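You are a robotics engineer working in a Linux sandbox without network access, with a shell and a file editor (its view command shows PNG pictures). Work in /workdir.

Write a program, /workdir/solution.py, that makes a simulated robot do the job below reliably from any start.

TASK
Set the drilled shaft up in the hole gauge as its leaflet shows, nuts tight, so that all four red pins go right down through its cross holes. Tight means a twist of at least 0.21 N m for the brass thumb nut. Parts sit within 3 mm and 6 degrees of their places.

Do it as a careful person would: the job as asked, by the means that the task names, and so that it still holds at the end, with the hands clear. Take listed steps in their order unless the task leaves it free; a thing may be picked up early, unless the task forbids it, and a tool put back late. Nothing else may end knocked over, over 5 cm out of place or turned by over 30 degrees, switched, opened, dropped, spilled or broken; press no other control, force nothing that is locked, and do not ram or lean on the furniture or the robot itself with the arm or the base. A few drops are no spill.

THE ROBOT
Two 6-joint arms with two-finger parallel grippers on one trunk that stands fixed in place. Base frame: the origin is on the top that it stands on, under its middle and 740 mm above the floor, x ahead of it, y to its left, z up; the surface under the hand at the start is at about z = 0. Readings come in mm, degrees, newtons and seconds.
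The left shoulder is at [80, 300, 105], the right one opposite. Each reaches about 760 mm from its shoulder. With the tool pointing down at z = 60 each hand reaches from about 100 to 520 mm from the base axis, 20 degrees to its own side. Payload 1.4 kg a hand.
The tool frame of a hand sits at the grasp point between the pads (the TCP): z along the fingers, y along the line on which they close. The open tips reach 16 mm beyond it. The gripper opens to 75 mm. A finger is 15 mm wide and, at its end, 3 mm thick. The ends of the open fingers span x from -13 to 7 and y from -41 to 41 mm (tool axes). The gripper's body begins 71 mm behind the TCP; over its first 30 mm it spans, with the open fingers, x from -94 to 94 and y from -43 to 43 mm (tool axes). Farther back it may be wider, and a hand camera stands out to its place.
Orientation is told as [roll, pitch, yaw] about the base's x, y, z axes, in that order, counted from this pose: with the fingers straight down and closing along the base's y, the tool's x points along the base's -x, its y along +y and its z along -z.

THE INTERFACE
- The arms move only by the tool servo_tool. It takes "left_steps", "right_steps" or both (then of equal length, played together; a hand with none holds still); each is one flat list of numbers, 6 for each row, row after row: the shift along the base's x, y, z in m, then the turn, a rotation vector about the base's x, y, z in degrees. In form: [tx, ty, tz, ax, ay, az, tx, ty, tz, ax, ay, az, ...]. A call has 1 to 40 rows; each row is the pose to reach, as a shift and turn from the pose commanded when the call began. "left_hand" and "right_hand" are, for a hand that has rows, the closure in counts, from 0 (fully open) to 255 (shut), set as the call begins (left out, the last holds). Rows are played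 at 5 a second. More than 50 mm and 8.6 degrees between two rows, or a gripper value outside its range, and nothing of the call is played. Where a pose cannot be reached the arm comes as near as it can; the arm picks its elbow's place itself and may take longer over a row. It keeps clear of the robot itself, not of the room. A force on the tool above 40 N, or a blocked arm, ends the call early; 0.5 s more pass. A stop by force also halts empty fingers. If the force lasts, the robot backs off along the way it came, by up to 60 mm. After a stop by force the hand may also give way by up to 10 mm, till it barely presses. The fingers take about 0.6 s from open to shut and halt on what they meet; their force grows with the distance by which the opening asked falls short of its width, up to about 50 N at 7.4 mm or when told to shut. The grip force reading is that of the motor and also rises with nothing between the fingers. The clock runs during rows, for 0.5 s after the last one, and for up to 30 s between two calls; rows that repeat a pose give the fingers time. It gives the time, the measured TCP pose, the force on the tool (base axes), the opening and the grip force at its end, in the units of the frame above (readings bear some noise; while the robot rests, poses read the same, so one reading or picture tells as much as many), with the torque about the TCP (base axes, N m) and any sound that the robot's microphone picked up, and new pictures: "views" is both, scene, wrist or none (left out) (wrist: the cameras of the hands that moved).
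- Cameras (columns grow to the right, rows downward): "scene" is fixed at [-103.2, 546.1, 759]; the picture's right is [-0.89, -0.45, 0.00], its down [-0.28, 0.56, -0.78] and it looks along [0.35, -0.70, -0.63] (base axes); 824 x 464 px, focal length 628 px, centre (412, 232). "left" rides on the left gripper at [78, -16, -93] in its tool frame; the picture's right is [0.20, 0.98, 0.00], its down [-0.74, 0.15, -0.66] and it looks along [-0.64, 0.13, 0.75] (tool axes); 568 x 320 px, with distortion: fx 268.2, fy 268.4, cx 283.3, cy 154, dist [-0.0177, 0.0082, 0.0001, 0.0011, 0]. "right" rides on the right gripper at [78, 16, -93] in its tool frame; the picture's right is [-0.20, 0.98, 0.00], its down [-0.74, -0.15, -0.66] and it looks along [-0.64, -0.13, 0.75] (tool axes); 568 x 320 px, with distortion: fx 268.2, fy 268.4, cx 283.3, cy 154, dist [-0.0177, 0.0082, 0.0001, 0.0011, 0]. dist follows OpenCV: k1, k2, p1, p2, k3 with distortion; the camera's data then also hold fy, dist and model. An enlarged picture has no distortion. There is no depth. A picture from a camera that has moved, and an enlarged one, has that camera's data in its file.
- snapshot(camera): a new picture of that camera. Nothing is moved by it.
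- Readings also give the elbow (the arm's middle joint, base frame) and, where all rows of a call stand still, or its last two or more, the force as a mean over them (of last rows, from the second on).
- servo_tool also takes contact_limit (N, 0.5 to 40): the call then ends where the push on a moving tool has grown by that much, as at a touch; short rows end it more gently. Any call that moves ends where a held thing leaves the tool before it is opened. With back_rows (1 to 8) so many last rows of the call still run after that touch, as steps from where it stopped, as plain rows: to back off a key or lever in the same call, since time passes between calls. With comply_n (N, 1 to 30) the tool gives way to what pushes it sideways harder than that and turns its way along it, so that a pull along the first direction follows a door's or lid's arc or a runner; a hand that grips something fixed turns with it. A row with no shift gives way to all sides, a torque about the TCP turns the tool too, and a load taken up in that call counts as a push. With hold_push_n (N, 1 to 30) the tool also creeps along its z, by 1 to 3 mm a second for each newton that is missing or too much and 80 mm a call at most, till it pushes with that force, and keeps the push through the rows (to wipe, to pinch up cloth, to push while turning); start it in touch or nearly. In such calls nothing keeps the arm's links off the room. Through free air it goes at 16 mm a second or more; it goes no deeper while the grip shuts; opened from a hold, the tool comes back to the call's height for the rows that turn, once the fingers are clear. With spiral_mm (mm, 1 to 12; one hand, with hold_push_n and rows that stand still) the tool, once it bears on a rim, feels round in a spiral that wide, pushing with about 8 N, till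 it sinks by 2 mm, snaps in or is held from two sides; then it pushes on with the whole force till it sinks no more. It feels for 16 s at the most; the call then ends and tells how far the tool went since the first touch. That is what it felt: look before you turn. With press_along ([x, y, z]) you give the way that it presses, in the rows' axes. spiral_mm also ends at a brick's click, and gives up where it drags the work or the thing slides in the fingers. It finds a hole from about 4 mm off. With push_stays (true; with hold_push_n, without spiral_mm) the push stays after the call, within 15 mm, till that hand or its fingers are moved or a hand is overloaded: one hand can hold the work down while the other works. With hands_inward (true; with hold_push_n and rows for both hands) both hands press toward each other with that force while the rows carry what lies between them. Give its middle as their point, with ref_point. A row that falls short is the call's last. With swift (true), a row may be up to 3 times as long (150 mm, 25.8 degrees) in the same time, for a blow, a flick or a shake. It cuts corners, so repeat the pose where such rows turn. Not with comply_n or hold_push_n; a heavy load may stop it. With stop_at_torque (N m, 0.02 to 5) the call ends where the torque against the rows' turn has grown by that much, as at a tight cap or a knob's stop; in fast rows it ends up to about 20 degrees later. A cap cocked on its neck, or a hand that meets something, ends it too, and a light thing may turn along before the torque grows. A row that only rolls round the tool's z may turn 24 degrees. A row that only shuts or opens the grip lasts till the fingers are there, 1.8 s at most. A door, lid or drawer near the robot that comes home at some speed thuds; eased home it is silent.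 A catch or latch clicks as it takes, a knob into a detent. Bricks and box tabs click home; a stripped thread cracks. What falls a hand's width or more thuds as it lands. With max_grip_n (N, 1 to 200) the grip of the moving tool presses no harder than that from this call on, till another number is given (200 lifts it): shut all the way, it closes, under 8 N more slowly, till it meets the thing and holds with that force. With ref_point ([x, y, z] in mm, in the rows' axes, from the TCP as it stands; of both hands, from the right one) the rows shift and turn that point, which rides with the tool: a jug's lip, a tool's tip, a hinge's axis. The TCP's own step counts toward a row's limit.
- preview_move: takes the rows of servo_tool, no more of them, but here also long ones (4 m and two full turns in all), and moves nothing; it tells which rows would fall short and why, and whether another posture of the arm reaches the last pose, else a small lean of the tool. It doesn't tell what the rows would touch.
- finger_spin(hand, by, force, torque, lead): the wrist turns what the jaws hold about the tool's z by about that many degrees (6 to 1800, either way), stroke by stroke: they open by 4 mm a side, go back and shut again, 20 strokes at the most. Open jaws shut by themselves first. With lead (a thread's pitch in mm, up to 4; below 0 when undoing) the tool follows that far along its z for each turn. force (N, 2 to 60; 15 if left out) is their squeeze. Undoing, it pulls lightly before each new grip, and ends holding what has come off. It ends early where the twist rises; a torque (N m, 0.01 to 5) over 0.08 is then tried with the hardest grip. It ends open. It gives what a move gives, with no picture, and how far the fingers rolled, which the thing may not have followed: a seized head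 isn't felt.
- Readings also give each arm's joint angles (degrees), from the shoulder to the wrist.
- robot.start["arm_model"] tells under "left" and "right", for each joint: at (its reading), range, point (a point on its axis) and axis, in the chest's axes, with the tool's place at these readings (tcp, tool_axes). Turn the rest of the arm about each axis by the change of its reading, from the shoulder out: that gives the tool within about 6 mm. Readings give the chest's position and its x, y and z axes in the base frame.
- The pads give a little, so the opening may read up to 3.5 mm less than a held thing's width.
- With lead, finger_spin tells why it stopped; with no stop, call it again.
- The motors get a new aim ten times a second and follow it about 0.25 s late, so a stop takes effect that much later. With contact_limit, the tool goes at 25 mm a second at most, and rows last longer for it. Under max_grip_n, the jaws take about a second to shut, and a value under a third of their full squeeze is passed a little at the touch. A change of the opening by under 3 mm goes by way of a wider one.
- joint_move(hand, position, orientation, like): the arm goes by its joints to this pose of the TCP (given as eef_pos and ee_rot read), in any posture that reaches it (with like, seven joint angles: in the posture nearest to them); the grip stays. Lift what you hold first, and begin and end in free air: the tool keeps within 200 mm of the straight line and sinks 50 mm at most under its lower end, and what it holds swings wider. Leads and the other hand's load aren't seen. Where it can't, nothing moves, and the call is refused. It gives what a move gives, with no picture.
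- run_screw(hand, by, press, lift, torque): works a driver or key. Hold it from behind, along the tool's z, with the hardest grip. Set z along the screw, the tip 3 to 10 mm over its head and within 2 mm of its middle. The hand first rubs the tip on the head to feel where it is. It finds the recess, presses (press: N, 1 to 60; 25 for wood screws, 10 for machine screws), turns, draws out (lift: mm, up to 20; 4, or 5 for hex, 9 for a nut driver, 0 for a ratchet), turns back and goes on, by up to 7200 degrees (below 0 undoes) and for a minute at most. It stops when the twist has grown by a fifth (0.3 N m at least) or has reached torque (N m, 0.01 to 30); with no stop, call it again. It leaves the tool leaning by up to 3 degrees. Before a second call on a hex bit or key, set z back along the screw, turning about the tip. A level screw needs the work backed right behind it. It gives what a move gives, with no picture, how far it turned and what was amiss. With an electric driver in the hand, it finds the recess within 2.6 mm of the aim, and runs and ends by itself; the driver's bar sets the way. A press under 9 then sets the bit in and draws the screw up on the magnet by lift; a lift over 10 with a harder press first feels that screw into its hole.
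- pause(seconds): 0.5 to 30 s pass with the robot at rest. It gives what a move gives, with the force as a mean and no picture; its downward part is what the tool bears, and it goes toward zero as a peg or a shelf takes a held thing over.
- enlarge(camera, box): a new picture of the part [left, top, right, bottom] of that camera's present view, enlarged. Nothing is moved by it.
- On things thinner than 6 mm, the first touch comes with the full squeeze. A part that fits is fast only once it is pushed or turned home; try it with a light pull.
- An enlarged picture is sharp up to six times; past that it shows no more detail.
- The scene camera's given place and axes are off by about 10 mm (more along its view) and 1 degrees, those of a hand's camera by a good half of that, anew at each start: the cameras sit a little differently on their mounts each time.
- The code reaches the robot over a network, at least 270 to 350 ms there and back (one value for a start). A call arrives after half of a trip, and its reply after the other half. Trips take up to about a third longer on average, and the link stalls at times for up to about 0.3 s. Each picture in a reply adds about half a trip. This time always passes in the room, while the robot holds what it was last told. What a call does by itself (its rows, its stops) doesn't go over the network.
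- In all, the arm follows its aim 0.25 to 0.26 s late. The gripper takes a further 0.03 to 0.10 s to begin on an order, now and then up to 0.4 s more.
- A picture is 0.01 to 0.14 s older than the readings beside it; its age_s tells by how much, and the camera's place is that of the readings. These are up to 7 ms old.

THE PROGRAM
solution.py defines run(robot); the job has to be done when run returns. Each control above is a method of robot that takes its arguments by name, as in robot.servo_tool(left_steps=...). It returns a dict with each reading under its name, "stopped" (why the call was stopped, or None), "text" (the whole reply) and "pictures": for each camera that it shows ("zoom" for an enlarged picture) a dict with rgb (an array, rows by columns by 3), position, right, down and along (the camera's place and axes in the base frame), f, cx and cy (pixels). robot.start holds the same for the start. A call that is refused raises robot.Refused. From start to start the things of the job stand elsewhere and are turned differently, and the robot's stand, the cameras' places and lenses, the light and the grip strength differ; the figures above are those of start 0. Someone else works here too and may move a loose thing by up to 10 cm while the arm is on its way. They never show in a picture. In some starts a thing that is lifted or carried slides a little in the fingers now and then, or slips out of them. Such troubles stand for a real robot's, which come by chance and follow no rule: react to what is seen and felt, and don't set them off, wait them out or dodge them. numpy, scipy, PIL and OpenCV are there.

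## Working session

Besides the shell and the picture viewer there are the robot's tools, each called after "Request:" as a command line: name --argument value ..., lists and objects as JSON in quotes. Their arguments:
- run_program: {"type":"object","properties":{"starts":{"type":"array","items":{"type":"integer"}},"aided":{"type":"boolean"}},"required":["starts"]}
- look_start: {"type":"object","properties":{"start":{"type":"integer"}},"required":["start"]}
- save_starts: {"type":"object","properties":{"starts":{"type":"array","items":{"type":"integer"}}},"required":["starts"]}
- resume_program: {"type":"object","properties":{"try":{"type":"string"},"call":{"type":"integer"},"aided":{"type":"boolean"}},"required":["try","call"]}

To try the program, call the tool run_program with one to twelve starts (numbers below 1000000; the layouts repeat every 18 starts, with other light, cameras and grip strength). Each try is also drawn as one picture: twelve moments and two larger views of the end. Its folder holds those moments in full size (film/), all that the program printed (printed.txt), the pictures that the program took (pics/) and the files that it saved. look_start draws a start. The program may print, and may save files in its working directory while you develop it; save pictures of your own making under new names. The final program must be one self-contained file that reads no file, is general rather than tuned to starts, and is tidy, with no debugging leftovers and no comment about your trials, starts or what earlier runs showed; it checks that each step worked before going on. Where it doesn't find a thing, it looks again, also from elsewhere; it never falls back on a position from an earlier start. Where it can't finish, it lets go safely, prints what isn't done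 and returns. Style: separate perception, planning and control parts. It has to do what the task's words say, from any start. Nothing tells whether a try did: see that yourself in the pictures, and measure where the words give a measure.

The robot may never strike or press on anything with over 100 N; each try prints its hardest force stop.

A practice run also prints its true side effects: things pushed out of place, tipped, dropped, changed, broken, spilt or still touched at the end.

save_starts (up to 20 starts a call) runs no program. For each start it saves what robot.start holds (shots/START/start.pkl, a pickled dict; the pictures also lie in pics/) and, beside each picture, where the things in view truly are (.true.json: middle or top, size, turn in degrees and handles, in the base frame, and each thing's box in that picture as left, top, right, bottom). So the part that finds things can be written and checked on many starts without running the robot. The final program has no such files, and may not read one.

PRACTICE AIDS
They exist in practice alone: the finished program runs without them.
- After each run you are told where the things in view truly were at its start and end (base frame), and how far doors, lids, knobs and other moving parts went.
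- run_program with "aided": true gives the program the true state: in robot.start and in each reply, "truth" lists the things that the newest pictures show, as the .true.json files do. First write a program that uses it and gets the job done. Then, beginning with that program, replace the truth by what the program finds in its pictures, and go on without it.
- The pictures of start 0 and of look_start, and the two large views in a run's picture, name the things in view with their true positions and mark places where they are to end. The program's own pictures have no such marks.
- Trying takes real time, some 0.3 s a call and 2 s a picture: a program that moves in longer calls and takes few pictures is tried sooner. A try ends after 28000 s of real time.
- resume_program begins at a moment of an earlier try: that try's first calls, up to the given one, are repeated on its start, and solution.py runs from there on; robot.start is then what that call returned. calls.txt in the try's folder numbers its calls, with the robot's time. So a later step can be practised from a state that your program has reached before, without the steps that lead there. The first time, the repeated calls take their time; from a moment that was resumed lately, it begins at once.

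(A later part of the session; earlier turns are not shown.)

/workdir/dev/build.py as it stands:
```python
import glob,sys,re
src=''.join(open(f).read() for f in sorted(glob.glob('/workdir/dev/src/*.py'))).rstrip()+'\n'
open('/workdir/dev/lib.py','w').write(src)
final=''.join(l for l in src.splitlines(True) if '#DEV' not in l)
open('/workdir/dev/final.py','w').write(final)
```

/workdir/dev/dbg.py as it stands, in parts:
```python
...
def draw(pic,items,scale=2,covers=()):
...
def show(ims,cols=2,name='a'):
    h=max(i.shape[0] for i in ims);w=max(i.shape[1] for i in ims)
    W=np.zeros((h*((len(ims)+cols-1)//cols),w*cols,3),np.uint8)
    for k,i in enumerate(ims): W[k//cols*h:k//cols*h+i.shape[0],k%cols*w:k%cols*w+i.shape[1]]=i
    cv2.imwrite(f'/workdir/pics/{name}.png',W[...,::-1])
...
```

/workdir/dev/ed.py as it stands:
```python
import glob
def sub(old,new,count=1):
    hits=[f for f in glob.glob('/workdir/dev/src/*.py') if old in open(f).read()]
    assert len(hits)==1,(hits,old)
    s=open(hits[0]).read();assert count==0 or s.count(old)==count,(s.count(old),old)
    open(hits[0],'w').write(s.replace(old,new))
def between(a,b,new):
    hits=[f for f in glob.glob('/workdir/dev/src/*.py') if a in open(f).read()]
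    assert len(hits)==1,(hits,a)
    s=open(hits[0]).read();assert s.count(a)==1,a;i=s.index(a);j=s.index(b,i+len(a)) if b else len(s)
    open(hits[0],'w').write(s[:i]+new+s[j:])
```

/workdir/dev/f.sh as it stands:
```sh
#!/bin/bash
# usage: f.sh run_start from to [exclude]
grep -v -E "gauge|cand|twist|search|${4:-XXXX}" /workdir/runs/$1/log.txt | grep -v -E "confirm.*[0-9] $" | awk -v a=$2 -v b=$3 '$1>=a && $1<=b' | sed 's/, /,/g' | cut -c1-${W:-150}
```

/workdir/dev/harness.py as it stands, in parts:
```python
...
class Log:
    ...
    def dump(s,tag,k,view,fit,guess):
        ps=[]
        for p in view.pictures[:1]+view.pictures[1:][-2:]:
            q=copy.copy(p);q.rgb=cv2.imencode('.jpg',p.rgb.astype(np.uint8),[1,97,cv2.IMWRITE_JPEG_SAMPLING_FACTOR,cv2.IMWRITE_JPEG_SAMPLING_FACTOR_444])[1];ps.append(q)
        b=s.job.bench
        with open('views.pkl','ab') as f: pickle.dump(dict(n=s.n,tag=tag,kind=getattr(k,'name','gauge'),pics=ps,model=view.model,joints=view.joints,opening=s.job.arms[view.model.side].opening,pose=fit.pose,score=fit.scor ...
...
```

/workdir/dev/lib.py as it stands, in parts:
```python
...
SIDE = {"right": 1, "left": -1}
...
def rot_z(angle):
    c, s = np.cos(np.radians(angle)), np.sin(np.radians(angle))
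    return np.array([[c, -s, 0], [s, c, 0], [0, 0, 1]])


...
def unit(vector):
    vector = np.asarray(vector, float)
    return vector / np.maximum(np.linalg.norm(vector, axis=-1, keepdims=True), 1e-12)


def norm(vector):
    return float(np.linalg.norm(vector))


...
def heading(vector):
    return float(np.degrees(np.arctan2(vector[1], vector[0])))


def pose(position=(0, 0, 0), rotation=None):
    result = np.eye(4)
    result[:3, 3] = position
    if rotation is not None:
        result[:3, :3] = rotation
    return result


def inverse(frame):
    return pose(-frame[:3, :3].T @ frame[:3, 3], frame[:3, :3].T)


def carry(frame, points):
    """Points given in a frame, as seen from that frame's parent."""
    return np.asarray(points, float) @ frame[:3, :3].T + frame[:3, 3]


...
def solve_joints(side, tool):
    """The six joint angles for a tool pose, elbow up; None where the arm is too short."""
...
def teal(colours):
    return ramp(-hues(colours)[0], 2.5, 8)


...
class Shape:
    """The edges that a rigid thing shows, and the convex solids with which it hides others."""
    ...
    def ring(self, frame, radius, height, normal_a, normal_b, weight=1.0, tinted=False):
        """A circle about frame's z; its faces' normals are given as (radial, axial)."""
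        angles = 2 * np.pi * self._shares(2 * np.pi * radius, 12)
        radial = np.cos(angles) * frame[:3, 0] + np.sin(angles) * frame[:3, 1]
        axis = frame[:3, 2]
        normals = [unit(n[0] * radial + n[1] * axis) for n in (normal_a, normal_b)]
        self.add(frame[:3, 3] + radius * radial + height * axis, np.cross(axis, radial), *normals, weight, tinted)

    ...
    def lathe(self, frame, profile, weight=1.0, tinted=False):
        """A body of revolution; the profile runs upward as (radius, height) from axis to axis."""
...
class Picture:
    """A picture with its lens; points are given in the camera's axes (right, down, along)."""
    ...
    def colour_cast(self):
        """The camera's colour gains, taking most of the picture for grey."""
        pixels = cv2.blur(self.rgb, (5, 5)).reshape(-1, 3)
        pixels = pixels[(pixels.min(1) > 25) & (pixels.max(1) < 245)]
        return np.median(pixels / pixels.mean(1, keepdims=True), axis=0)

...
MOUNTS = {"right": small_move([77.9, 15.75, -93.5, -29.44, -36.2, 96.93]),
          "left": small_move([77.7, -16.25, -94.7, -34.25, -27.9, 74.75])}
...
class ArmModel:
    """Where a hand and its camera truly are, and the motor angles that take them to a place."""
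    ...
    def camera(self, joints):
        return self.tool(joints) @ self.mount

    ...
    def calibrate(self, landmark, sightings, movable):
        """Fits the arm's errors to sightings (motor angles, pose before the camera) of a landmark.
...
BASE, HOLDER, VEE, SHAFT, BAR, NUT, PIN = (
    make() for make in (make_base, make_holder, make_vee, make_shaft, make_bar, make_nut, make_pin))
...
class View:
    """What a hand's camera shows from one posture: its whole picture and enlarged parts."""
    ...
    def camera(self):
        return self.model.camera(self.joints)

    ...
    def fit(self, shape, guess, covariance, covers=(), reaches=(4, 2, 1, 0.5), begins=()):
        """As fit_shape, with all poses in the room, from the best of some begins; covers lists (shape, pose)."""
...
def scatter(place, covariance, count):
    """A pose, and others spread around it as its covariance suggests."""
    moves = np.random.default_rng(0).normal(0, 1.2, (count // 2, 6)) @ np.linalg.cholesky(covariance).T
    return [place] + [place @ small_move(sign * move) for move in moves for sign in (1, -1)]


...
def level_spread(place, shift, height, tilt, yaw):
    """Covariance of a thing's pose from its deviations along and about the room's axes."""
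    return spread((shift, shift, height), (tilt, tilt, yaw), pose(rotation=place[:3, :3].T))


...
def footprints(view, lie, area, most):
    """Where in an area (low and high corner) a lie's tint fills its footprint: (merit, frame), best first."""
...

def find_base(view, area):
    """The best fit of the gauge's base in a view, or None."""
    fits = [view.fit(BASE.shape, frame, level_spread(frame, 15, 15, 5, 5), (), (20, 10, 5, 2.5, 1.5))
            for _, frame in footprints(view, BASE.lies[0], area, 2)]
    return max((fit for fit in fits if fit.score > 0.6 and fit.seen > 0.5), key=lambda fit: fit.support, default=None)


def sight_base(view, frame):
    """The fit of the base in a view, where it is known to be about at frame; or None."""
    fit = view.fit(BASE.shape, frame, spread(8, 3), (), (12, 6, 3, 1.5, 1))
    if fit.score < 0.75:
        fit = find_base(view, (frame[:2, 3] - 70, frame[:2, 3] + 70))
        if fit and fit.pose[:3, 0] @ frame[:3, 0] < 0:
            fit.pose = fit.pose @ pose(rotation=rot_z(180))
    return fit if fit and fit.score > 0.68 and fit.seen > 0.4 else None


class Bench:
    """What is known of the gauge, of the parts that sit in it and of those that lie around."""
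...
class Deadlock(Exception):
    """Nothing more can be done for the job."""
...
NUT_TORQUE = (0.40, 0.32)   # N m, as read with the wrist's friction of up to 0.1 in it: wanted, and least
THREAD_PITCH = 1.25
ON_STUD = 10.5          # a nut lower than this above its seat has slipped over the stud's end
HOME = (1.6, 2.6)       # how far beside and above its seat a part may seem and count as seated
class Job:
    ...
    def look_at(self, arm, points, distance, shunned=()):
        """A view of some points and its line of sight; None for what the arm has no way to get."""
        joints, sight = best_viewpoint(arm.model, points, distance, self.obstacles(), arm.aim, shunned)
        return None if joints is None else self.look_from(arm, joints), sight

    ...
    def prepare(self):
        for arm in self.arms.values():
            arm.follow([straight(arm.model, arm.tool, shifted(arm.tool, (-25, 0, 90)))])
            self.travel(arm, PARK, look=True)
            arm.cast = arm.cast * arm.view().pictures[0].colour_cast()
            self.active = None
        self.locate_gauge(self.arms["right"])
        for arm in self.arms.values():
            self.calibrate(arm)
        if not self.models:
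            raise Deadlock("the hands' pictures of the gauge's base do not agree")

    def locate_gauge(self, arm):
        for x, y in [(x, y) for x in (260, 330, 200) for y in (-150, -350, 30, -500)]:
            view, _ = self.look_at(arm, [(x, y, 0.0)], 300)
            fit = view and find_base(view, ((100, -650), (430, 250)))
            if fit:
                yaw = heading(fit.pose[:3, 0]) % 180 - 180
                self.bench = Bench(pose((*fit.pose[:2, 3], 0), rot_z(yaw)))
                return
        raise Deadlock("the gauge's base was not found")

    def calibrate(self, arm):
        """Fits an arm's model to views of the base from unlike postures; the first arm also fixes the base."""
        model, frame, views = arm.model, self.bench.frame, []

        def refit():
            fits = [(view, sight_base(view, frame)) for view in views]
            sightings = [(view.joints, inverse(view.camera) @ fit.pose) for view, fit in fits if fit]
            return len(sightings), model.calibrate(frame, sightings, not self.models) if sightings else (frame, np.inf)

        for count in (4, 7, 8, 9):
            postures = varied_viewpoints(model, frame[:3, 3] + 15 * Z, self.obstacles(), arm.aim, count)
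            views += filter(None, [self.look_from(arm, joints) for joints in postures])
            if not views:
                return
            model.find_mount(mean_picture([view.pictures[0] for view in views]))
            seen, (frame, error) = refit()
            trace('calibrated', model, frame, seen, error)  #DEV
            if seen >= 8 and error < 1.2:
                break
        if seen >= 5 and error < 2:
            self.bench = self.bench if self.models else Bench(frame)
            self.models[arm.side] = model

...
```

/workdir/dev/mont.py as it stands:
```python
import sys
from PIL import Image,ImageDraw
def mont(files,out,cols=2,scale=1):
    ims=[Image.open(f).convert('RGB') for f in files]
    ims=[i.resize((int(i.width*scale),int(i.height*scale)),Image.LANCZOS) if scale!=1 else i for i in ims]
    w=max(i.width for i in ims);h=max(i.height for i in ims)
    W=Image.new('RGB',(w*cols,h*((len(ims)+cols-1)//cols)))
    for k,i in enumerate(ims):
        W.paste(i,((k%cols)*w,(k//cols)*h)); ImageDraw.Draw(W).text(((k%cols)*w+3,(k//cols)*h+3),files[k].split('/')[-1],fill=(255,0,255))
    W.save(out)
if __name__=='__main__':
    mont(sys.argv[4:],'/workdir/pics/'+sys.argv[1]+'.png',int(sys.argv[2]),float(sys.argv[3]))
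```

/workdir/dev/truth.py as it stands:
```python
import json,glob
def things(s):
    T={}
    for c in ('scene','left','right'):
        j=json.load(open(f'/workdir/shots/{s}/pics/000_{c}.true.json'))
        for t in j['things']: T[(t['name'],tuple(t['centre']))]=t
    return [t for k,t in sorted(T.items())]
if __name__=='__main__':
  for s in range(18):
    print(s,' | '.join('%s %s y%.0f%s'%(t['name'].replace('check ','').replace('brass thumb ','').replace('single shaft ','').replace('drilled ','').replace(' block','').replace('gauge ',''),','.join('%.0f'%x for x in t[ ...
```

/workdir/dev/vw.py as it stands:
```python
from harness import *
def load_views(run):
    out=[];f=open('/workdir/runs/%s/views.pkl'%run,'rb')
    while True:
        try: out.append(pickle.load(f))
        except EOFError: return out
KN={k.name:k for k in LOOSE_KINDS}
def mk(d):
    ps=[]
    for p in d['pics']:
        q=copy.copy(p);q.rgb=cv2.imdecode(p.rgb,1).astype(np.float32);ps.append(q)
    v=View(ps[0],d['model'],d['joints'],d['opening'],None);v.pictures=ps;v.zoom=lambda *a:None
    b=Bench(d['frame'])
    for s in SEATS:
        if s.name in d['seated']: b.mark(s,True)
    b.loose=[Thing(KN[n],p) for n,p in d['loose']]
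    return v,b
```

View /workdir/pics/a.png

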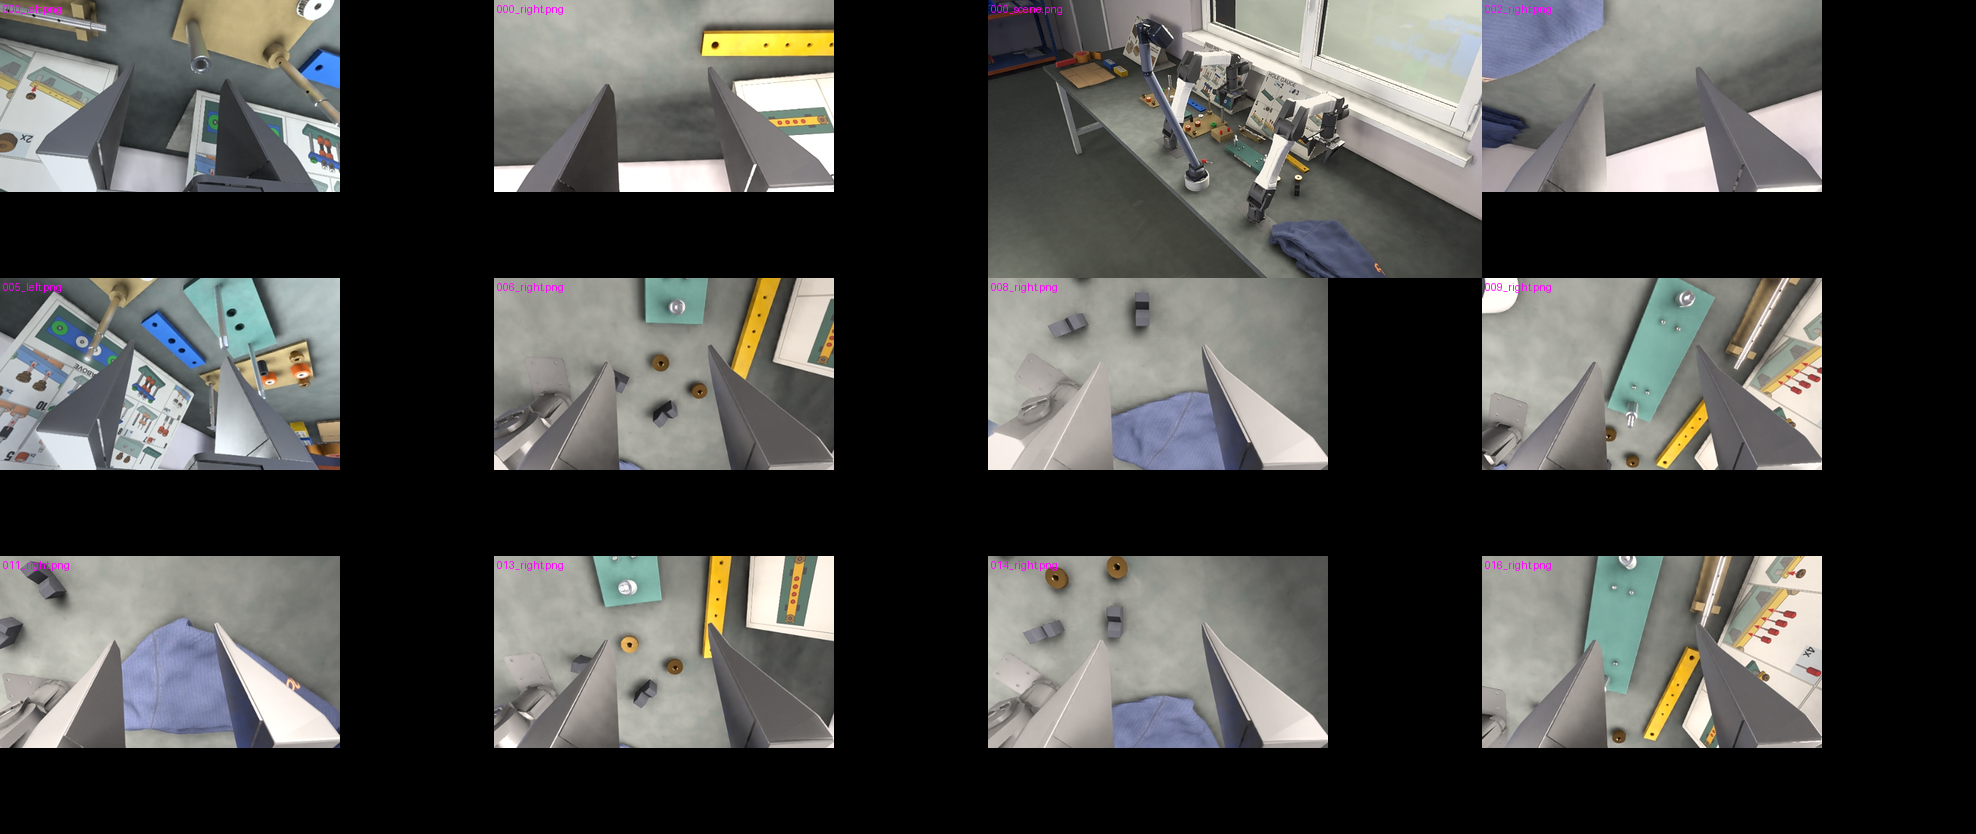

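```bash
cd /workdir/dev; cat dbg.py | head -40; cat ../runs/020_start46/pics/009_right.json | tr -d '\n ' | cut -c1-600; echo; cat ../runs/020_start46/pics/000_right.json | tr -d '\n ' | cut -c1-600
```

```text
from lib import *
import pickle,json,glob
np.set_printoptions(precision=2,suppress=True,linewidth=180)
def draw(pic,items,scale=2,covers=()):
    im=cv2.resize(pic.rgb.astype(np.uint8),None,fx=scale,fy=scale,interpolation=cv2.INTER_CUBIC)
    for it in items:
        sh,T=it[:2]; col=it[2] if len(it)>2 else (255,0,255)
        eye=inverse(T)[:3,3];e=sh.edges_from(eye);P=carry(T,e[:,:3]);f=~sh.hides(eye,e[:,:3],-.3)&(P[:,2]>10)
        for c,cp,m in covers:
            b=inverse(cp);f&=~c.hides(b[:3,3],carry(b,P),m)
        for u in (pic.project(P[f])+.5)*scale-.5:
            cv2.circle(im,(int(u[0]*16),int(u[1]*16)),12,col,-1,cv2.LINE_AA,4)
    return im
def show(ims,cols=2,name='a'):
    h=max(i.shape[0] for i in ims);w=max(i.shape[1] for i in ims)
    W=np.zeros((h*((len(ims)+cols-1)//cols),w*cols,3),np.uint8)
    for k,i in enumerate(ims): W[k//cols*h:k//cols*h+i.shape[0],k%cols*w:k%cols*w+i.shape[1]]=i
    cv2.imwrite(f'/workdir/pics/{name}.png',W[...,::-1])
def readpose(d,h): return pose(d[h+'_eef_pos'],Rotation.from_euler('xyz',d[h+'_ee_rot'],degrees=True).as_matrix()@DOWN)
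def readq(d,h): return np.array(d[h+'_joint angles'])[[0,1,3,4,5,6]]
def bundle(build,par,free,obs,iters=4,reach=(2,1,.6,.5),psig=None,verbose=True):
    """obs: list of dict(T,guess,cov,pics,covers,arg)"""
    par=dict(par);par0=dict(par)
    for it in range(iters):
        n=len(free);A=np.diag([1/(psig or {}).get(k,5.)**2 for k in free]);b=-A@np.array([par[k]-par0[k] for k in free]);sc=[];cache={}
        for o in obs:
            arg=o.get('arg')
            if arg not in cache: cache[arg]=(build(par,arg),[build({**par,k:par[k]+1e-4},arg) for k in free])
            sh,shs=cache[arg]
            f=fit_shape(sh,o['guess'],o['cov'],o['pics'],o.get('covers',()),reach,begin=o['T']);o['T']=f.pose;o['fit']=f;sc.append(f.score)
            m=EdgeMatches(sh,f.pose,o['pics'],o.get('covers',()),reach[-1]*(2 if it<iters-2 else 1))
            if m.count<6: continue
            now,J=m.linearise(f.pose);w=np.maximum(.4*m.spans,.8);r,bel=m.weigh(now,w);W=m.weights*bel/w**2
            eye=inverse(f.pose)[:3,3];e0=sh.edges_from(eye)
            D=[]
            for s2 in shs:
                e1=s2.edges_from(eye)
                D.append(np.sum(J[:,:3]*(e1-e0)[m.indices,:3],1)/1e-4 if len(e1)==len(e0) else np.zeros(len(J)))
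            D=np.array(D).T;P=np.linalg.inv(o['cov'])
            H=J.T@(J*W[:,None])+P;g=J.T@(W*r)-P@as_move(inverse(o['guess'])@f.pose);B=D.T@(J*W[:,None])
{"position":[243.7,58.8,298.9],"right":[0.9475,0.3194,0.0168],"down":[0.2961,-0.8958,0.3315],"along":[0.1209,-0.309,-0.9433],"f":268.2,"cx":283.3,"cy":154.0,"fy":268.4,"dist":[-0.0177,0.0082,0.0001,0.0011,0],"model":"radial","age_s":0.03}

{"position":[322.3,-279.5,214.7],"right":[0.2138,0.9769,0.0002],"down":[0.7548,-0.1653,0.6347],"along":[0.6201,-0.1356,-0.7727],"f":268.2,"cx":283.3,"cy":154.0,"fy":268.4,"dist":[-0.0177,0.0082,0.0001,0.0011,0],"model":"radial","age_s":0.042}
```

```bash
cd /workdir/dev; cat > t_q.py <<'E'
from dbg import *
from PIL import Image
D='/workdir/runs/020_start46/pics/'
def data(n):
    d=json.load(open(D+n+'.json'));d['rgb']=np.array(Image.open(D+n+'.png').convert('RGB'));return d
c0=Picture(data('000_right')).colour_cast();c1=c0*Picture(data('002_right'),c0).colour_cast();print(c0,c1,Picture(data('009_right')).colour_cast())
ims=[]
for n in('009_right','016_right','022_right'):
    d=data(n);cam=pose(d['position'],np.array([d['right'],d['down'],d['along']]).T);cam[:3,:3]=Rotation.from_matrix(cam[:3,:3]).as_matrix()
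    m=ArmModel('right');j=solve_joints('right',cam@inverse(MOUNTS['right']))
    v=View(Picture(d,c1),m,j,75,None)
    F=footprints(v,BASE.lies[0],((100,-650),(430,250)),2);it=[]
    for mer,fr in F:
        f=v.fit(BASE.shape,fr,level_spread(fr,15,15,5,5),(),(20,10,5,2.5,1.5));print(n,mer,fr[:3,3],heading(fr[:3,0]),f.score,f.seen,f.pose[:3,3])
        it+=[(BASE.shape,inverse(v.camera)@fr,(255,255,0)),(BASE.shape,inverse(v.camera)@f.pose)]
    ims+=[draw(v.pictures[0],it,1),np.dstack([teal(v.pictures[0].rgb)*255]*3).astype(np.uint8)]
show(ims,2)
E
python3 t_q.py
```

```text
[1.01 1.02 0.97] [1.01 1.01 0.98] [1.01 1.02 0.97]
009_right 0.6355657577514648 [277.5 -32.5   0. ] 90.0 0.4959948891848411 0.9453455571227081 [274.7  -18.8    9.17]
009_right 0.41638386249542236 [290.   97.5   0. ] 80.0 0.48814162749634493 0.5173117897727273 [284.38 113.43  17.51]
016_right 0.7122584581375122 [272.5 -17.5   0. ] 90.0 0.5845528678357129 0.6060901124192264 [273.09 -12.07  15.82]
016_right 0.29802486300468445 [287.5 112.5   0. ] 80.0 0.46512696658280994 0.48197040843448213 [285.   119.66  19.53]
022_right 0.8091350793838501 [262.5  -7.5   0. ] 80.0 0.8328898925532365 0.4643573859174593 [269.66 -10.84   5.03]
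022_right 0.3498268127441406 [290. 120.   0.] 70.0 0.1718282154341627 0.5940141452475418 [292.54 128.29  -7.18]
```

View /workdir/pics/a.png

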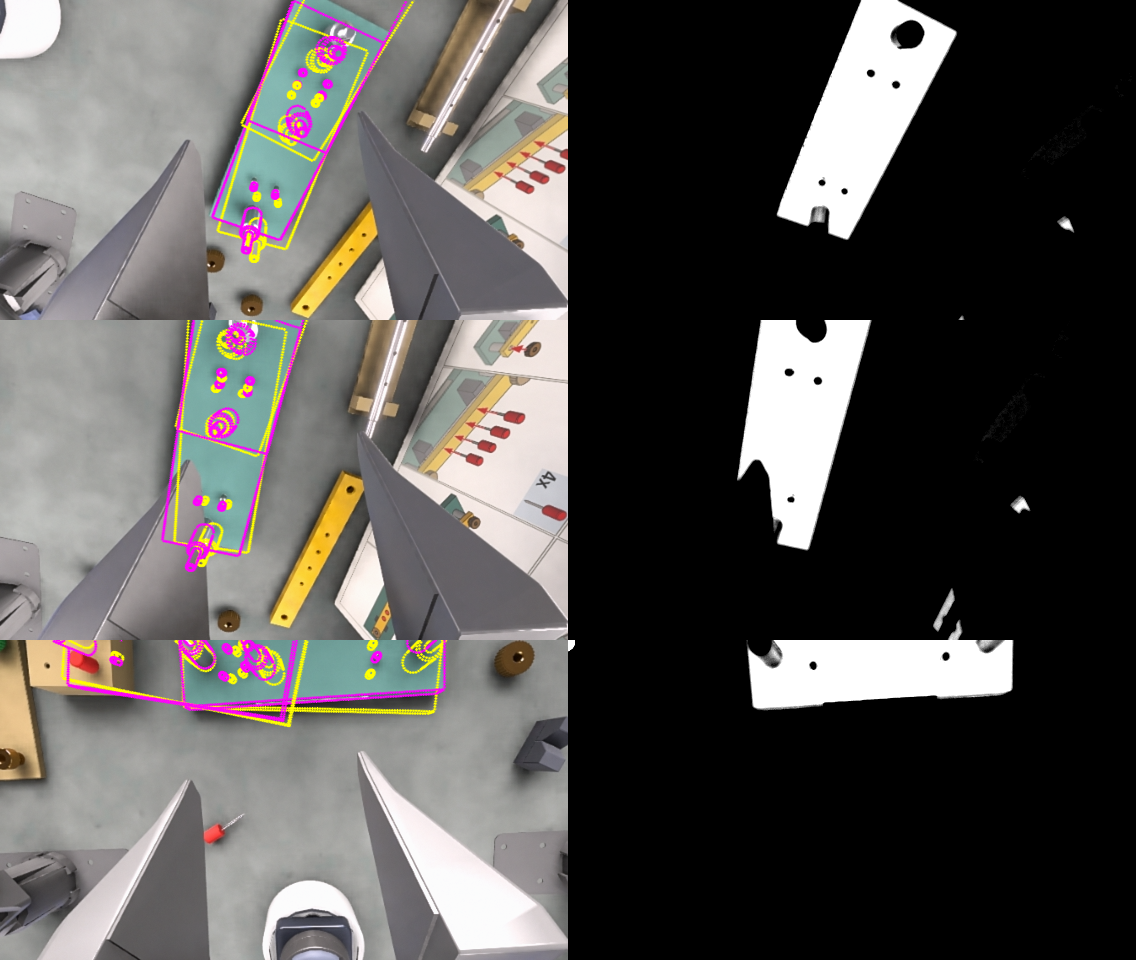

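```bash
cd /workdir/dev; python3 - <<'E'
from ed import *
between("def find_base(view, area):","def sight_base(view, frame):",'''def find_base(view, area):
    """The best fit of the gauge's base in a view, or None."""
    fits = []
    for _, frame in footprints(view, BASE.lies[0], area, 2):
        covariance = level_spread(frame, 15, 15, 5, 5)
        fits.append(view.fit(BASE.shape, frame, covariance, (), (20, 10, 5, 2.5, 1.5)))
        if fits[-1].score < 0.8:
            begins = scatter(frame, level_spread(frame, 15, 15, 2, 2), 24)
            fits.append(view.fit(BASE.shape, frame, covariance, (), (16, 8, 4, 2.5, 1.5), begins))
    return max((fit for fit in fits if fit.score > 0.65 and fit.seen > 0.5), key=lambda fit: fit.merit, default=None)


''')
between("    def locate_gauge(self, arm):","    def calibrate(self, arm):",'''    def locate_gauge(self):
        """Looks over the table for the base, and again at each patch of its colour."""
        for side, x, y in itertools.product(SIDE, (260, 330, 200), (-100, -350, 30, -500)):
            target, shunned = np.array([x, y, 0.0]), []
            for _ in range(3):
                view, sight = self.look_at(self.arms[side], [target], 320, shunned)
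                fit = view and find_base(view, GAUGE_AREA)
                if fit:
                    self.bench = Bench(pose((*fit.pose[:2, 3], 0), rot_z(heading(fit.pose[:3, 0]) % 180 - 180)))
                    return
                patches = footprints(view, BASE.lies[0], GAUGE_AREA, 1) if view else []
                if not patches:
                    break
                target, shunned = patches[0][1][:3, 3], shunned + [sight]
        raise Deadlock("the gauge's base was not found")

''')
sub('self.locate_gauge(self.arms["right"])','self.locate_gauge()')
sub('''THREAD_PITCH = 1.25
''','''GAUGE_AREA = ((100, -650), (430, 250))
THREAD_PITCH = 1.25
''')
E
python3 build.py; sed -i 's/    ims+=\[draw/    g=find_base(v,GAUGE_AREA);print("=>",g and (g.score,g.seen,g.pose[:3,3]))\n    ims+=[draw/' t_q.py; python3 t_q.py | grep "=>"; for s in 38 42 51; do grep -E "MOVE.*nut|TROUBLE" ../runs/020_start$s/log.txt | cut -c1-150; done; W=150 ./f.sh 020_start38 0 2000 | grep -E "sight thumb nut 2" | head -30
```

```text
=> (np.float64(0.9188336258929554), np.float64(0.9132282627944042), array([273.54,  -8.82,  15.28]))
=> None
=> None
 436 MOVE call 166 real 240 thumb nut 1 right c5 from [ 368. -180.    1.] tilt 1>0 open 50>50 w30 short 0
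 745 MOVE call 285 real 473 thumb nut 2 right c11 from [ 343. -275.    0.] tilt -15>-15 open 50>50 w30 short 0
 907 TROUBLE the thumb nut 2 does not go into its seat
 929 MOVE call 357 real 622 thumb nut 2 left c8 from [151. -32.   1.] tilt 1>0 open 50>50 w30 short 0
 472 MOVE call 171 real 274 thumb nut 1 right c4 from [ 346. -128.    0.] tilt 0>0 open 50>50 w30 short 0
 489 TROUBLE the thumb nut is not seen between the fingers
 500 MOVE call 184 real 292 thumb nut 1 right c4 from [ 388. -209.    0.] tilt 1>0 open 50>50 w30 short 0
 786 MOVE call 290 real 492 thumb nut 2 right c10 from [ 339. -229.   -0.] tilt -16>-15 open 50>50 w30 short 0
 962 TROUBLE the thumb nut 2 does not go into its seat
 983 MOVE call 372 real 636 thumb nut 2 left c4 from [152. -39.  -0.] tilt 0>0 open 50>50 w30 short 0
1382 TROUBLE the left arm was stopped in row 10 (left hand): the held thing left the tool; the commanded pose is now the measured one
 384 TROUBLE the shaft cannot be lined up
 387 TROUBLE the left arm fell short of a pose
 463 TROUBLE the shaft is not seen in the hand
 603 TROUBLE the shaft is not seen between the fingers
1155 MOVE call 334 real 737 thumb nut 1 right c10 from [ 423. -149.    0.] tilt 0>0 open 50>50 w30 short 0
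1460 MOVE call 454 real 955 thumb nut 2 right c10 from [ 317. -278.    1.] tilt -14>-15 open 50>50 w30 short 0
1640 TROUBLE the thumb nut 2 does not go into its seat
1661 MOVE call 536 real 1108 thumb nut 2 left c3 from [151. -39.   1.] tilt 1>0 open 50>50 w30 short 0
 772   sight thumb nut 2 [[5.7,2.1,26.9],[5.5,2.2,26.9]] cmd [0.6,1.2,26.3] F [-0.2,-2.0,-1.2] w 28.4
 776   sight thumb nut 2 [[1.6,-2.2,16.7],[1.5,-2.0,16.7]] cmd [1.1,-2.1,17.0] F [-0.4,-1.0,-1.0] w 28.4
 780   sight thumb nut 2 [[1.1,-0.2,15.0],[1.1,-0.1,15.0]] cmd [0.8,-0.2,15.6] F [0.4,-0.2,0.1] w 28.4
 784   sight thumb nut 2 [[0.3,0.6,17.9],[0.2,0.5,17.9]] cmd [0.2,0.4,17.8] F [-1.5,-0.7,-0.8] w 28.4
 788   sight thumb nut 2 [[0.1,0.6,14.2],[0.3,0.4,14.2]] cmd [0.4,0.4,8.1] F [0.2,0.0,1.5] w 28.4
 798   sight thumb nut 2 [[-0.9,1.1,14.3],[-0.6,1.0,14.3]] cmd [-0.0,0.1,5.1] F [-1.1,-0.9,1.5] w 28.4
 807   sight thumb nut 2 [[-1.9,1.6,14.3],[-1.7,1.4,14.3]] cmd [-0.2,0.1,5.0] F [1.0,0.8,4.1] w 28.4
 811   sight thumb nut 2 [[-0.4,-0.1,18.5],[-0.4,-0.1,18.5]] cmd [-0.2,-0.6,19.0] F [0.7,1.1,-0.1] w 28.4
 815   sight thumb nut 2 [[0.3,-0.5,16.3],[0.3,-0.4,16.3]] cmd [0.2,-0.4,16.5] F [-1.3,-1.9,-2.1] w 28.4
 819   sight thumb nut 2 [[-0.3,0.3,14.4],[-0.1,0.2,14.4]] cmd [0.6,0.8,7.0] F [0.3,0.6,3.0] w 28.4
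 828   sight thumb nut 2 [[-1.4,0.5,14.3],[-1.1,0.3,14.3]] cmd [0.4,0.8,4.9] F [0.2,-0.5,3.3] w 28.4
 838   sight thumb nut 2 [[-3.1,0.1,14.3],[-2.8,-0.1,14.3]] cmd [-0.8,-0.5,4.6] F [0.9,1.5,2.4] w 28.4
 842   sight thumb nut 2 [[-0.6,-1.2,19.4],[-0.6,-1.2,19.4]] cmd [-0.3,-1.0,19.1] F [-0.3,-1.3,-1.4] w 28.4
 846   sight thumb nut 2 [[0.0,0.4,16.8],[0.0,0.4,16.8]] cmd [0.1,0.4,16.9] F [-1.0,-1.5,-1.1] w 28.4
 850   sight thumb nut 2 [[-0.3,1.5,14.3],[-0.2,1.3,14.3]] cmd [0.0,-0.0,7.0] F [-1.2,-2.1,0.4] w 28.4
 859   sight thumb nut 2 [[-0.6,1.0,14.3],[-0.3,0.9,14.3]] cmd [0.6,0.3,5.2] F [-0.5,-2.2,1.6] w 28.4
 869   sight thumb nut 2 [[-0.7,0.9,14.5],[-0.4,0.7,14.5]] cmd [0.6,0.7,5.4] F [-1.3,-2.6,0.4] w 28.4
 872   sight thumb nut 2 [[-0.3,0.5,18.9],[-0.4,0.5,18.9]] cmd [-0.4,-0.5,18.6] F [-0.7,-1.8,-1.3] w 28.4
 876   sight thumb nut 2 [[-0.7,-0.2,17.2],[-0.7,-0.2,17.2]] cmd [-0.7,-0.3,17.2] F [-2.4,-2.6,-2.2] w 28.4
 880   sight thumb nut 2 [[-0.2,-0.5,17.5],[-0.1,-0.5,17.5]] cmd [-0.2,-0.4,17.3] F [-0.3,0.4,-1.9] w 28.4
 884   sight thumb nut 2 [[-0.3,1.2,14.3],[-0.1,1.0,14.3]] cmd [0.6,0.5,8.1] F [-0.7,-0.3,1.6] w 28.4
 894   sight thumb nut 2 [[-1.6,0.8,14.3],[-1.4,0.6,14.3]] cmd [0.0,0.1,4.9] F [-0.1,-0.5,2.0] w 28.3
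 903   sight thumb nut 2 [[-1.7,1.7,14.4],[-1.5,1.5,14.4]] cmd [0.3,0.8,4.9] F [-1.2,-1.0,0.7] w 28.3
 907   sight thumb nut 2 [[-0.4,0.5,19.0],[-0.3,0.5,19.0]] cmd [0.2,0.0,19.1] F [-0.4,-1.9,-1.6] w 28.3
 962   sight thumb nut 2 [[4.7,0.2,21.2],[4.7,0.3,21.2]] cmd [1.5,-0.3,25.0] F [0.1,-1.2,-0.6] w 29.1
 966   sight thumb nut 2 [[-1.0,0.4,16.5],[-0.9,0.4,16.5]] cmd [-0.9,0.2,16.8] F [0.1,-1.4,0.2] w 29.1
 970   sight thumb nut 2 [[-0.4,0.0,17.5],[-0.4,0.1,17.5]] cmd [-0.6,0.2,17.6] F [0.5,1.5,-0.7] w 29.1
 974   sight thumb nut 2 [[-1.2,-0.7,9.2],[-0.9,-0.5,9.2]] cmd [-0.1,-0.3,7.1] F [1.0,-1.3,-0.1] w 29.1
 978   sight thumb nut 2 [[-1.3,-0.8,9.3],[-1.0,-0.6,9.3]] cmd [-0.6,0.0,5.3] F [1.6,-2.2,3.2] w 29.1
```

```bash
cd /workdir/runs/020_start38; awk '$1>=784 && $1<=788' log.txt | cut -c1-130;  awk '$1>=970 && $1<=974' log.txt | cut -c1-130; grep -h -A2 -B1 "sight thumb nut 2" ../020_start42/log.txt | grep sight | sed -n '5,7p' | cut -c1-130;  grep -h "sight thumb nut 2" ../020_start51/log.txt | sed -n '5,8p' | cut -c1-130
```

```text
 784     load thumb nut s0.95 v0.72  [0.1, 0.0, -0.2, 0.0, 0.1, -0.0] #173
 784     gauge  s0.86 v0.26  [-0.2, -0.2, -0.4, -0.0, 0.2, -0.0] #174
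 784   sight thumb nut 2 [[0.3, 0.6, 17.9], [0.2, 0.5, 17.9]] cmd [0.2, 0.4, 17.8] F [-1.5, -0.7, -0.8] w 28.4
 788     load thumb nut s0.96 v0.72  [0.1, 0.0, -0.1, -0.0, 0.1, 0.0] #175
 788     gauge  s0.88 v0.27  [-0.0, -0.1, 0.3, 0.0, -0.2, 0.1] #176
 788   sight thumb nut 2 [[0.1, 0.6, 14.2], [0.3, 0.4, 14.2]] cmd [0.4, 0.4, 8.1] F [0.2, 0.0, 1.5] w 28.4
 970     load thumb nut s0.94 v0.68  [0.1, -0.1, -0.1, 0.1, 0.1, -0.0] #223
 970     gauge  s0.92 v0.46  [0.8, -1.0, -0.5, 0.1, 0.1, -0.3] #224
 970   sight thumb nut 2 [[-0.4, 0.0, 17.5], [-0.4, 0.1, 17.5]] cmd [-0.6, 0.2, 17.6] F [0.5, 1.5, -0.7] w 29.1
 974     load thumb nut s0.98 v0.68  [-0.2, 0.0, 0.1, 0.2, 0.9, -0.0] #225
 974     gauge  s0.91 v0.42  [-0.1, 0.4, 0.3, -0.0, 0.0, 0.1] #226
 974   sight thumb nut 2 [[-1.2, -0.7, 9.2], [-0.9, -0.5, 9.2]] cmd [-0.1, -0.3, 7.1] F [1.0, -1.3, -0.1] w 29.1
 829   sight thumb nut 2 [[-0.8, 0.9, 13.2], [-0.6, 0.7, 13.2]] cmd [-0.0, -0.3, 7.6] F [-2.4, -1.4, 0.0] w 28.7
 838   sight thumb nut 2 [[0.8, 1.1, 13.2], [1.0, 1.0, 13.2]] cmd [0.4, 0.2, 5.0] F [-1.8, -2.2, 0.4] w 28.7
 848   sight thumb nut 2 [[-0.8, 2.3, 13.3], [-0.5, 2.1, 13.3]] cmd [0.6, 1.1, 4.9] F [-0.3, -0.8, 3.3] w 28.7
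1502   sight thumb nut 2 [[-1.1, 1.6, 12.8], [-1.0, 1.4, 12.8]] cmd [-0.1, -0.2, 7.5] F [-1.9, -2.5, 0.2] w 28.7
1512   sight thumb nut 2 [[-1.1, 2.5, 12.8], [-0.7, 2.3, 12.8]] cmd [0.7, 1.3, 4.9] F [-0.7, -2.6, -0.1] w 28.7
1522   sight thumb nut 2 [[-0.2, 1.2, 13.0], [0.0, 1.0, 13.0]] cmd [0.2, -0.2, 5.1] F [-1.2, -3.1, -0.3] w 28.7
1526   sight thumb nut 2 [[-0.6, 1.1, 19.2], [-0.6, 1.0, 19.2]] cmd [-0.2, 0.2, 18.5] F [0.2, 1.9, 0.3] w 28.7
```

```bash
cd /workdir/runs/020_start38; python3 /workdir/dev/mont.py a 1 1.4 ov/176.jpg ov/226.jpg
```

```text
(no output)
```

View /workdir/pics/a.png

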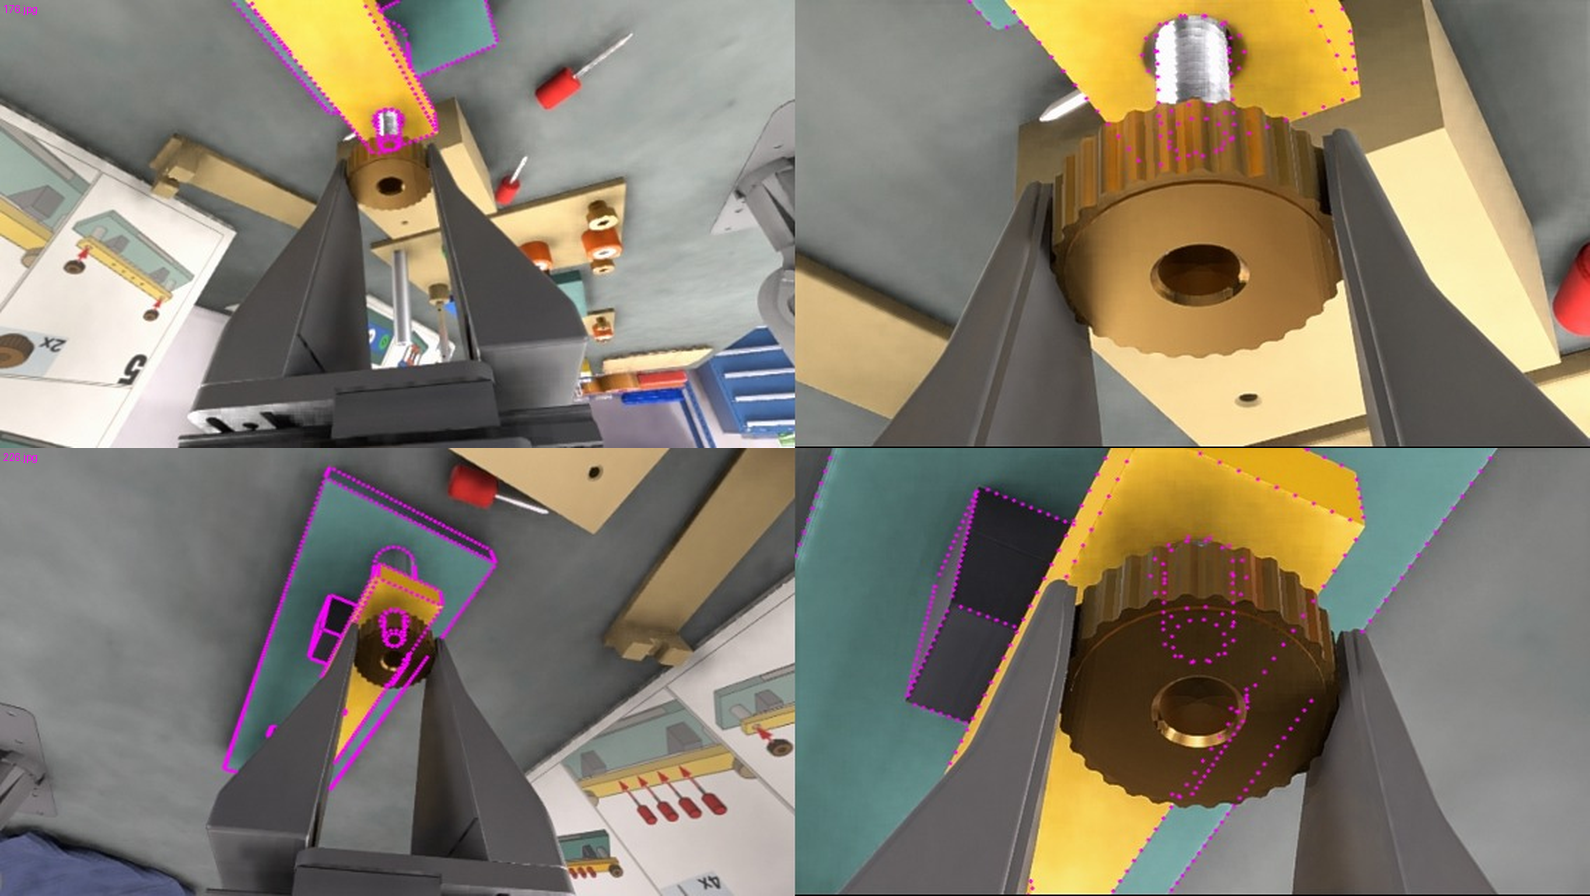

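```bash
cd /workdir/dev; cat > t_q.py <<'E'
from vw import *
import collections
R=collections.defaultdict(list);keep=[]
for run in sorted(glob.glob('/workdir/runs/020_start*'))+sorted(glob.glob('/workdir/runs/015_start*')):
    try: V=load_views(run.split('/')[-1])
    except FileNotFoundError: continue
    for i,d in enumerate(V):
        if d['tag']!='check' or d['score']<.8: continue
        k=KN[d['kind']];cam=d['model'].camera(d['joints']);a,b=carry(d['pose'],k.middle),carry(d['guess'],k.middle);s=unit(b-cam[:3,3])
        if k is NUT:
            up=(a-b)[2];e=a-b;flat=unit(s*(1,1,0));R['nut(lateral along sight, any height)'].append([e@flat,e@np.cross(Z,flat),0,norm(b-cam[:3,3])]);keep.append((d,i+1==len(V) or V[i+1]['kind']!='thumb nut' or V[i+1]['tag']!='check'))
            if not keep[-1][1] or up>3: continue
        if norm(a-b)<4: R[k.name].append([(a-b)@s,(a-b)[2],norm(np.cross(a-b,s)),norm(b-cam[:3,3])])
for k,x in R.items(): print(k,len(x),np.mean(x,0),np.std(x,0))
pickle.dump(keep,open('nuts.pkl','wb'))
import truth
print([ (t['name'],t.get('size')) for t in truth.things(0) if 'nut' in t['name']][:1])
E
python3 t_q.py
```

```text
vee block 21 [ -0.54   0.51   0.28 170.16] [0.53 0.44 0.11 5.46]
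shaft 9 [ -0.54   0.37   0.43 170.16] [0.32 0.31 0.16 3.87]
bar 5 [ -0.74   0.62   0.49 184.94] [0.56 0.58 0.15 8.68]
nut(lateral along sight, any height) 274 [ -0.72  -0.13   0.   142.01] [ 0.38  0.18  0.   14.33]
thumb nut 30 [ -1.48   1.29   0.39 152.01] [ 0.9   0.9   0.26 18.15]
pin 57 [  0.53  -0.46   0.27 185.67] [0.4  0.39 0.15 6.7 ]
[('brass thumb nut', [30.0, 30.0, 16.0])]
```

```bash
cd /workdir/dev; cat > t_q.py <<'E'
from vw import *
K=pickle.load(open('nuts.pkl','rb'));K=[x for x in K if x[1]]+[x for x in K if not x[1]][::4]
VS=[(mk(d),d,last) for d,last in K]
def shape(r,top=16,inner=None,low=7,rh=4.9):
    s=Shape(None,1.5,.8)
    s.lathe(pose(),[(0,low),(r,low),(r,top),(0,top)]);s.lathe(pose(),[(0,0),(8,0),(8,7),(0,7)],.5)
    s.ring(pose(),rh,16,(0,1),(-1,1));return s
for a in [(14.6,),(14.7,),(14.8,),(14.9,),(14.8,15.6),(14.8,15.6,None,7.4),(14.9,15.6,None,7.4),(14.8,16,None,7,5.1)]:
    sh=shape(*a);L=[];H=[];S=[]
    for (v,b),d,last in VS:
        g=d['guess'];f=v.fit(sh,g,level_spread(g,1.5,12,2.5,2),[(b.gauge,g@inverse([s for s in SEATS if s.kind is NUT and norm(carry(b.frame,s.pose[:3,3])-g[:3,3])<30][0].pose))],(2,1.5,.8,.5),[d['pose']])
        e=carry(f.pose,NUT.middle)-carry(g,NUT.middle);s=unit(g[:3,3]-v.camera[:3,3]);L.append(e@unit(s*(1,1,0)));S.append(f.score)
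        if last and e[2]<3.5: H.append(e[2])
    print(a,'lat %.2f sd %.2f  h %.2f sd %.2f  score %.3f'%(np.mean(L),np.std(L),np.mean(H),np.std(H),np.mean(S)))
E
python3 t_q.py
```

```text
(14.6,) lat -1.10 sd 0.44  h 1.71 sd 1.06  score 0.973
(14.7,) lat -0.82 sd 0.39  h 1.44 sd 1.00  score 0.975
(14.8,) lat -0.51 sd 0.34  h 1.21 sd 1.03  score 0.984
(14.9,) lat -0.12 sd 0.35  h 0.80 sd 1.31  score 0.980
(14.8, 15.6) lat -0.69 sd 0.34  h 1.57 sd 0.90  score 0.984
(14.8, 15.6, None, 7.4) lat -0.65 sd 0.41  h 1.46 sd 0.82  score 0.976
(14.9, 15.6, None, 7.4) lat -0.24 sd 0.40  h 1.14 sd 1.13  score 0.974
(14.8, 16, None, 7, 5.1) lat -0.46 sd 0.35  h 1.21 sd 1.05  score 0.981
```

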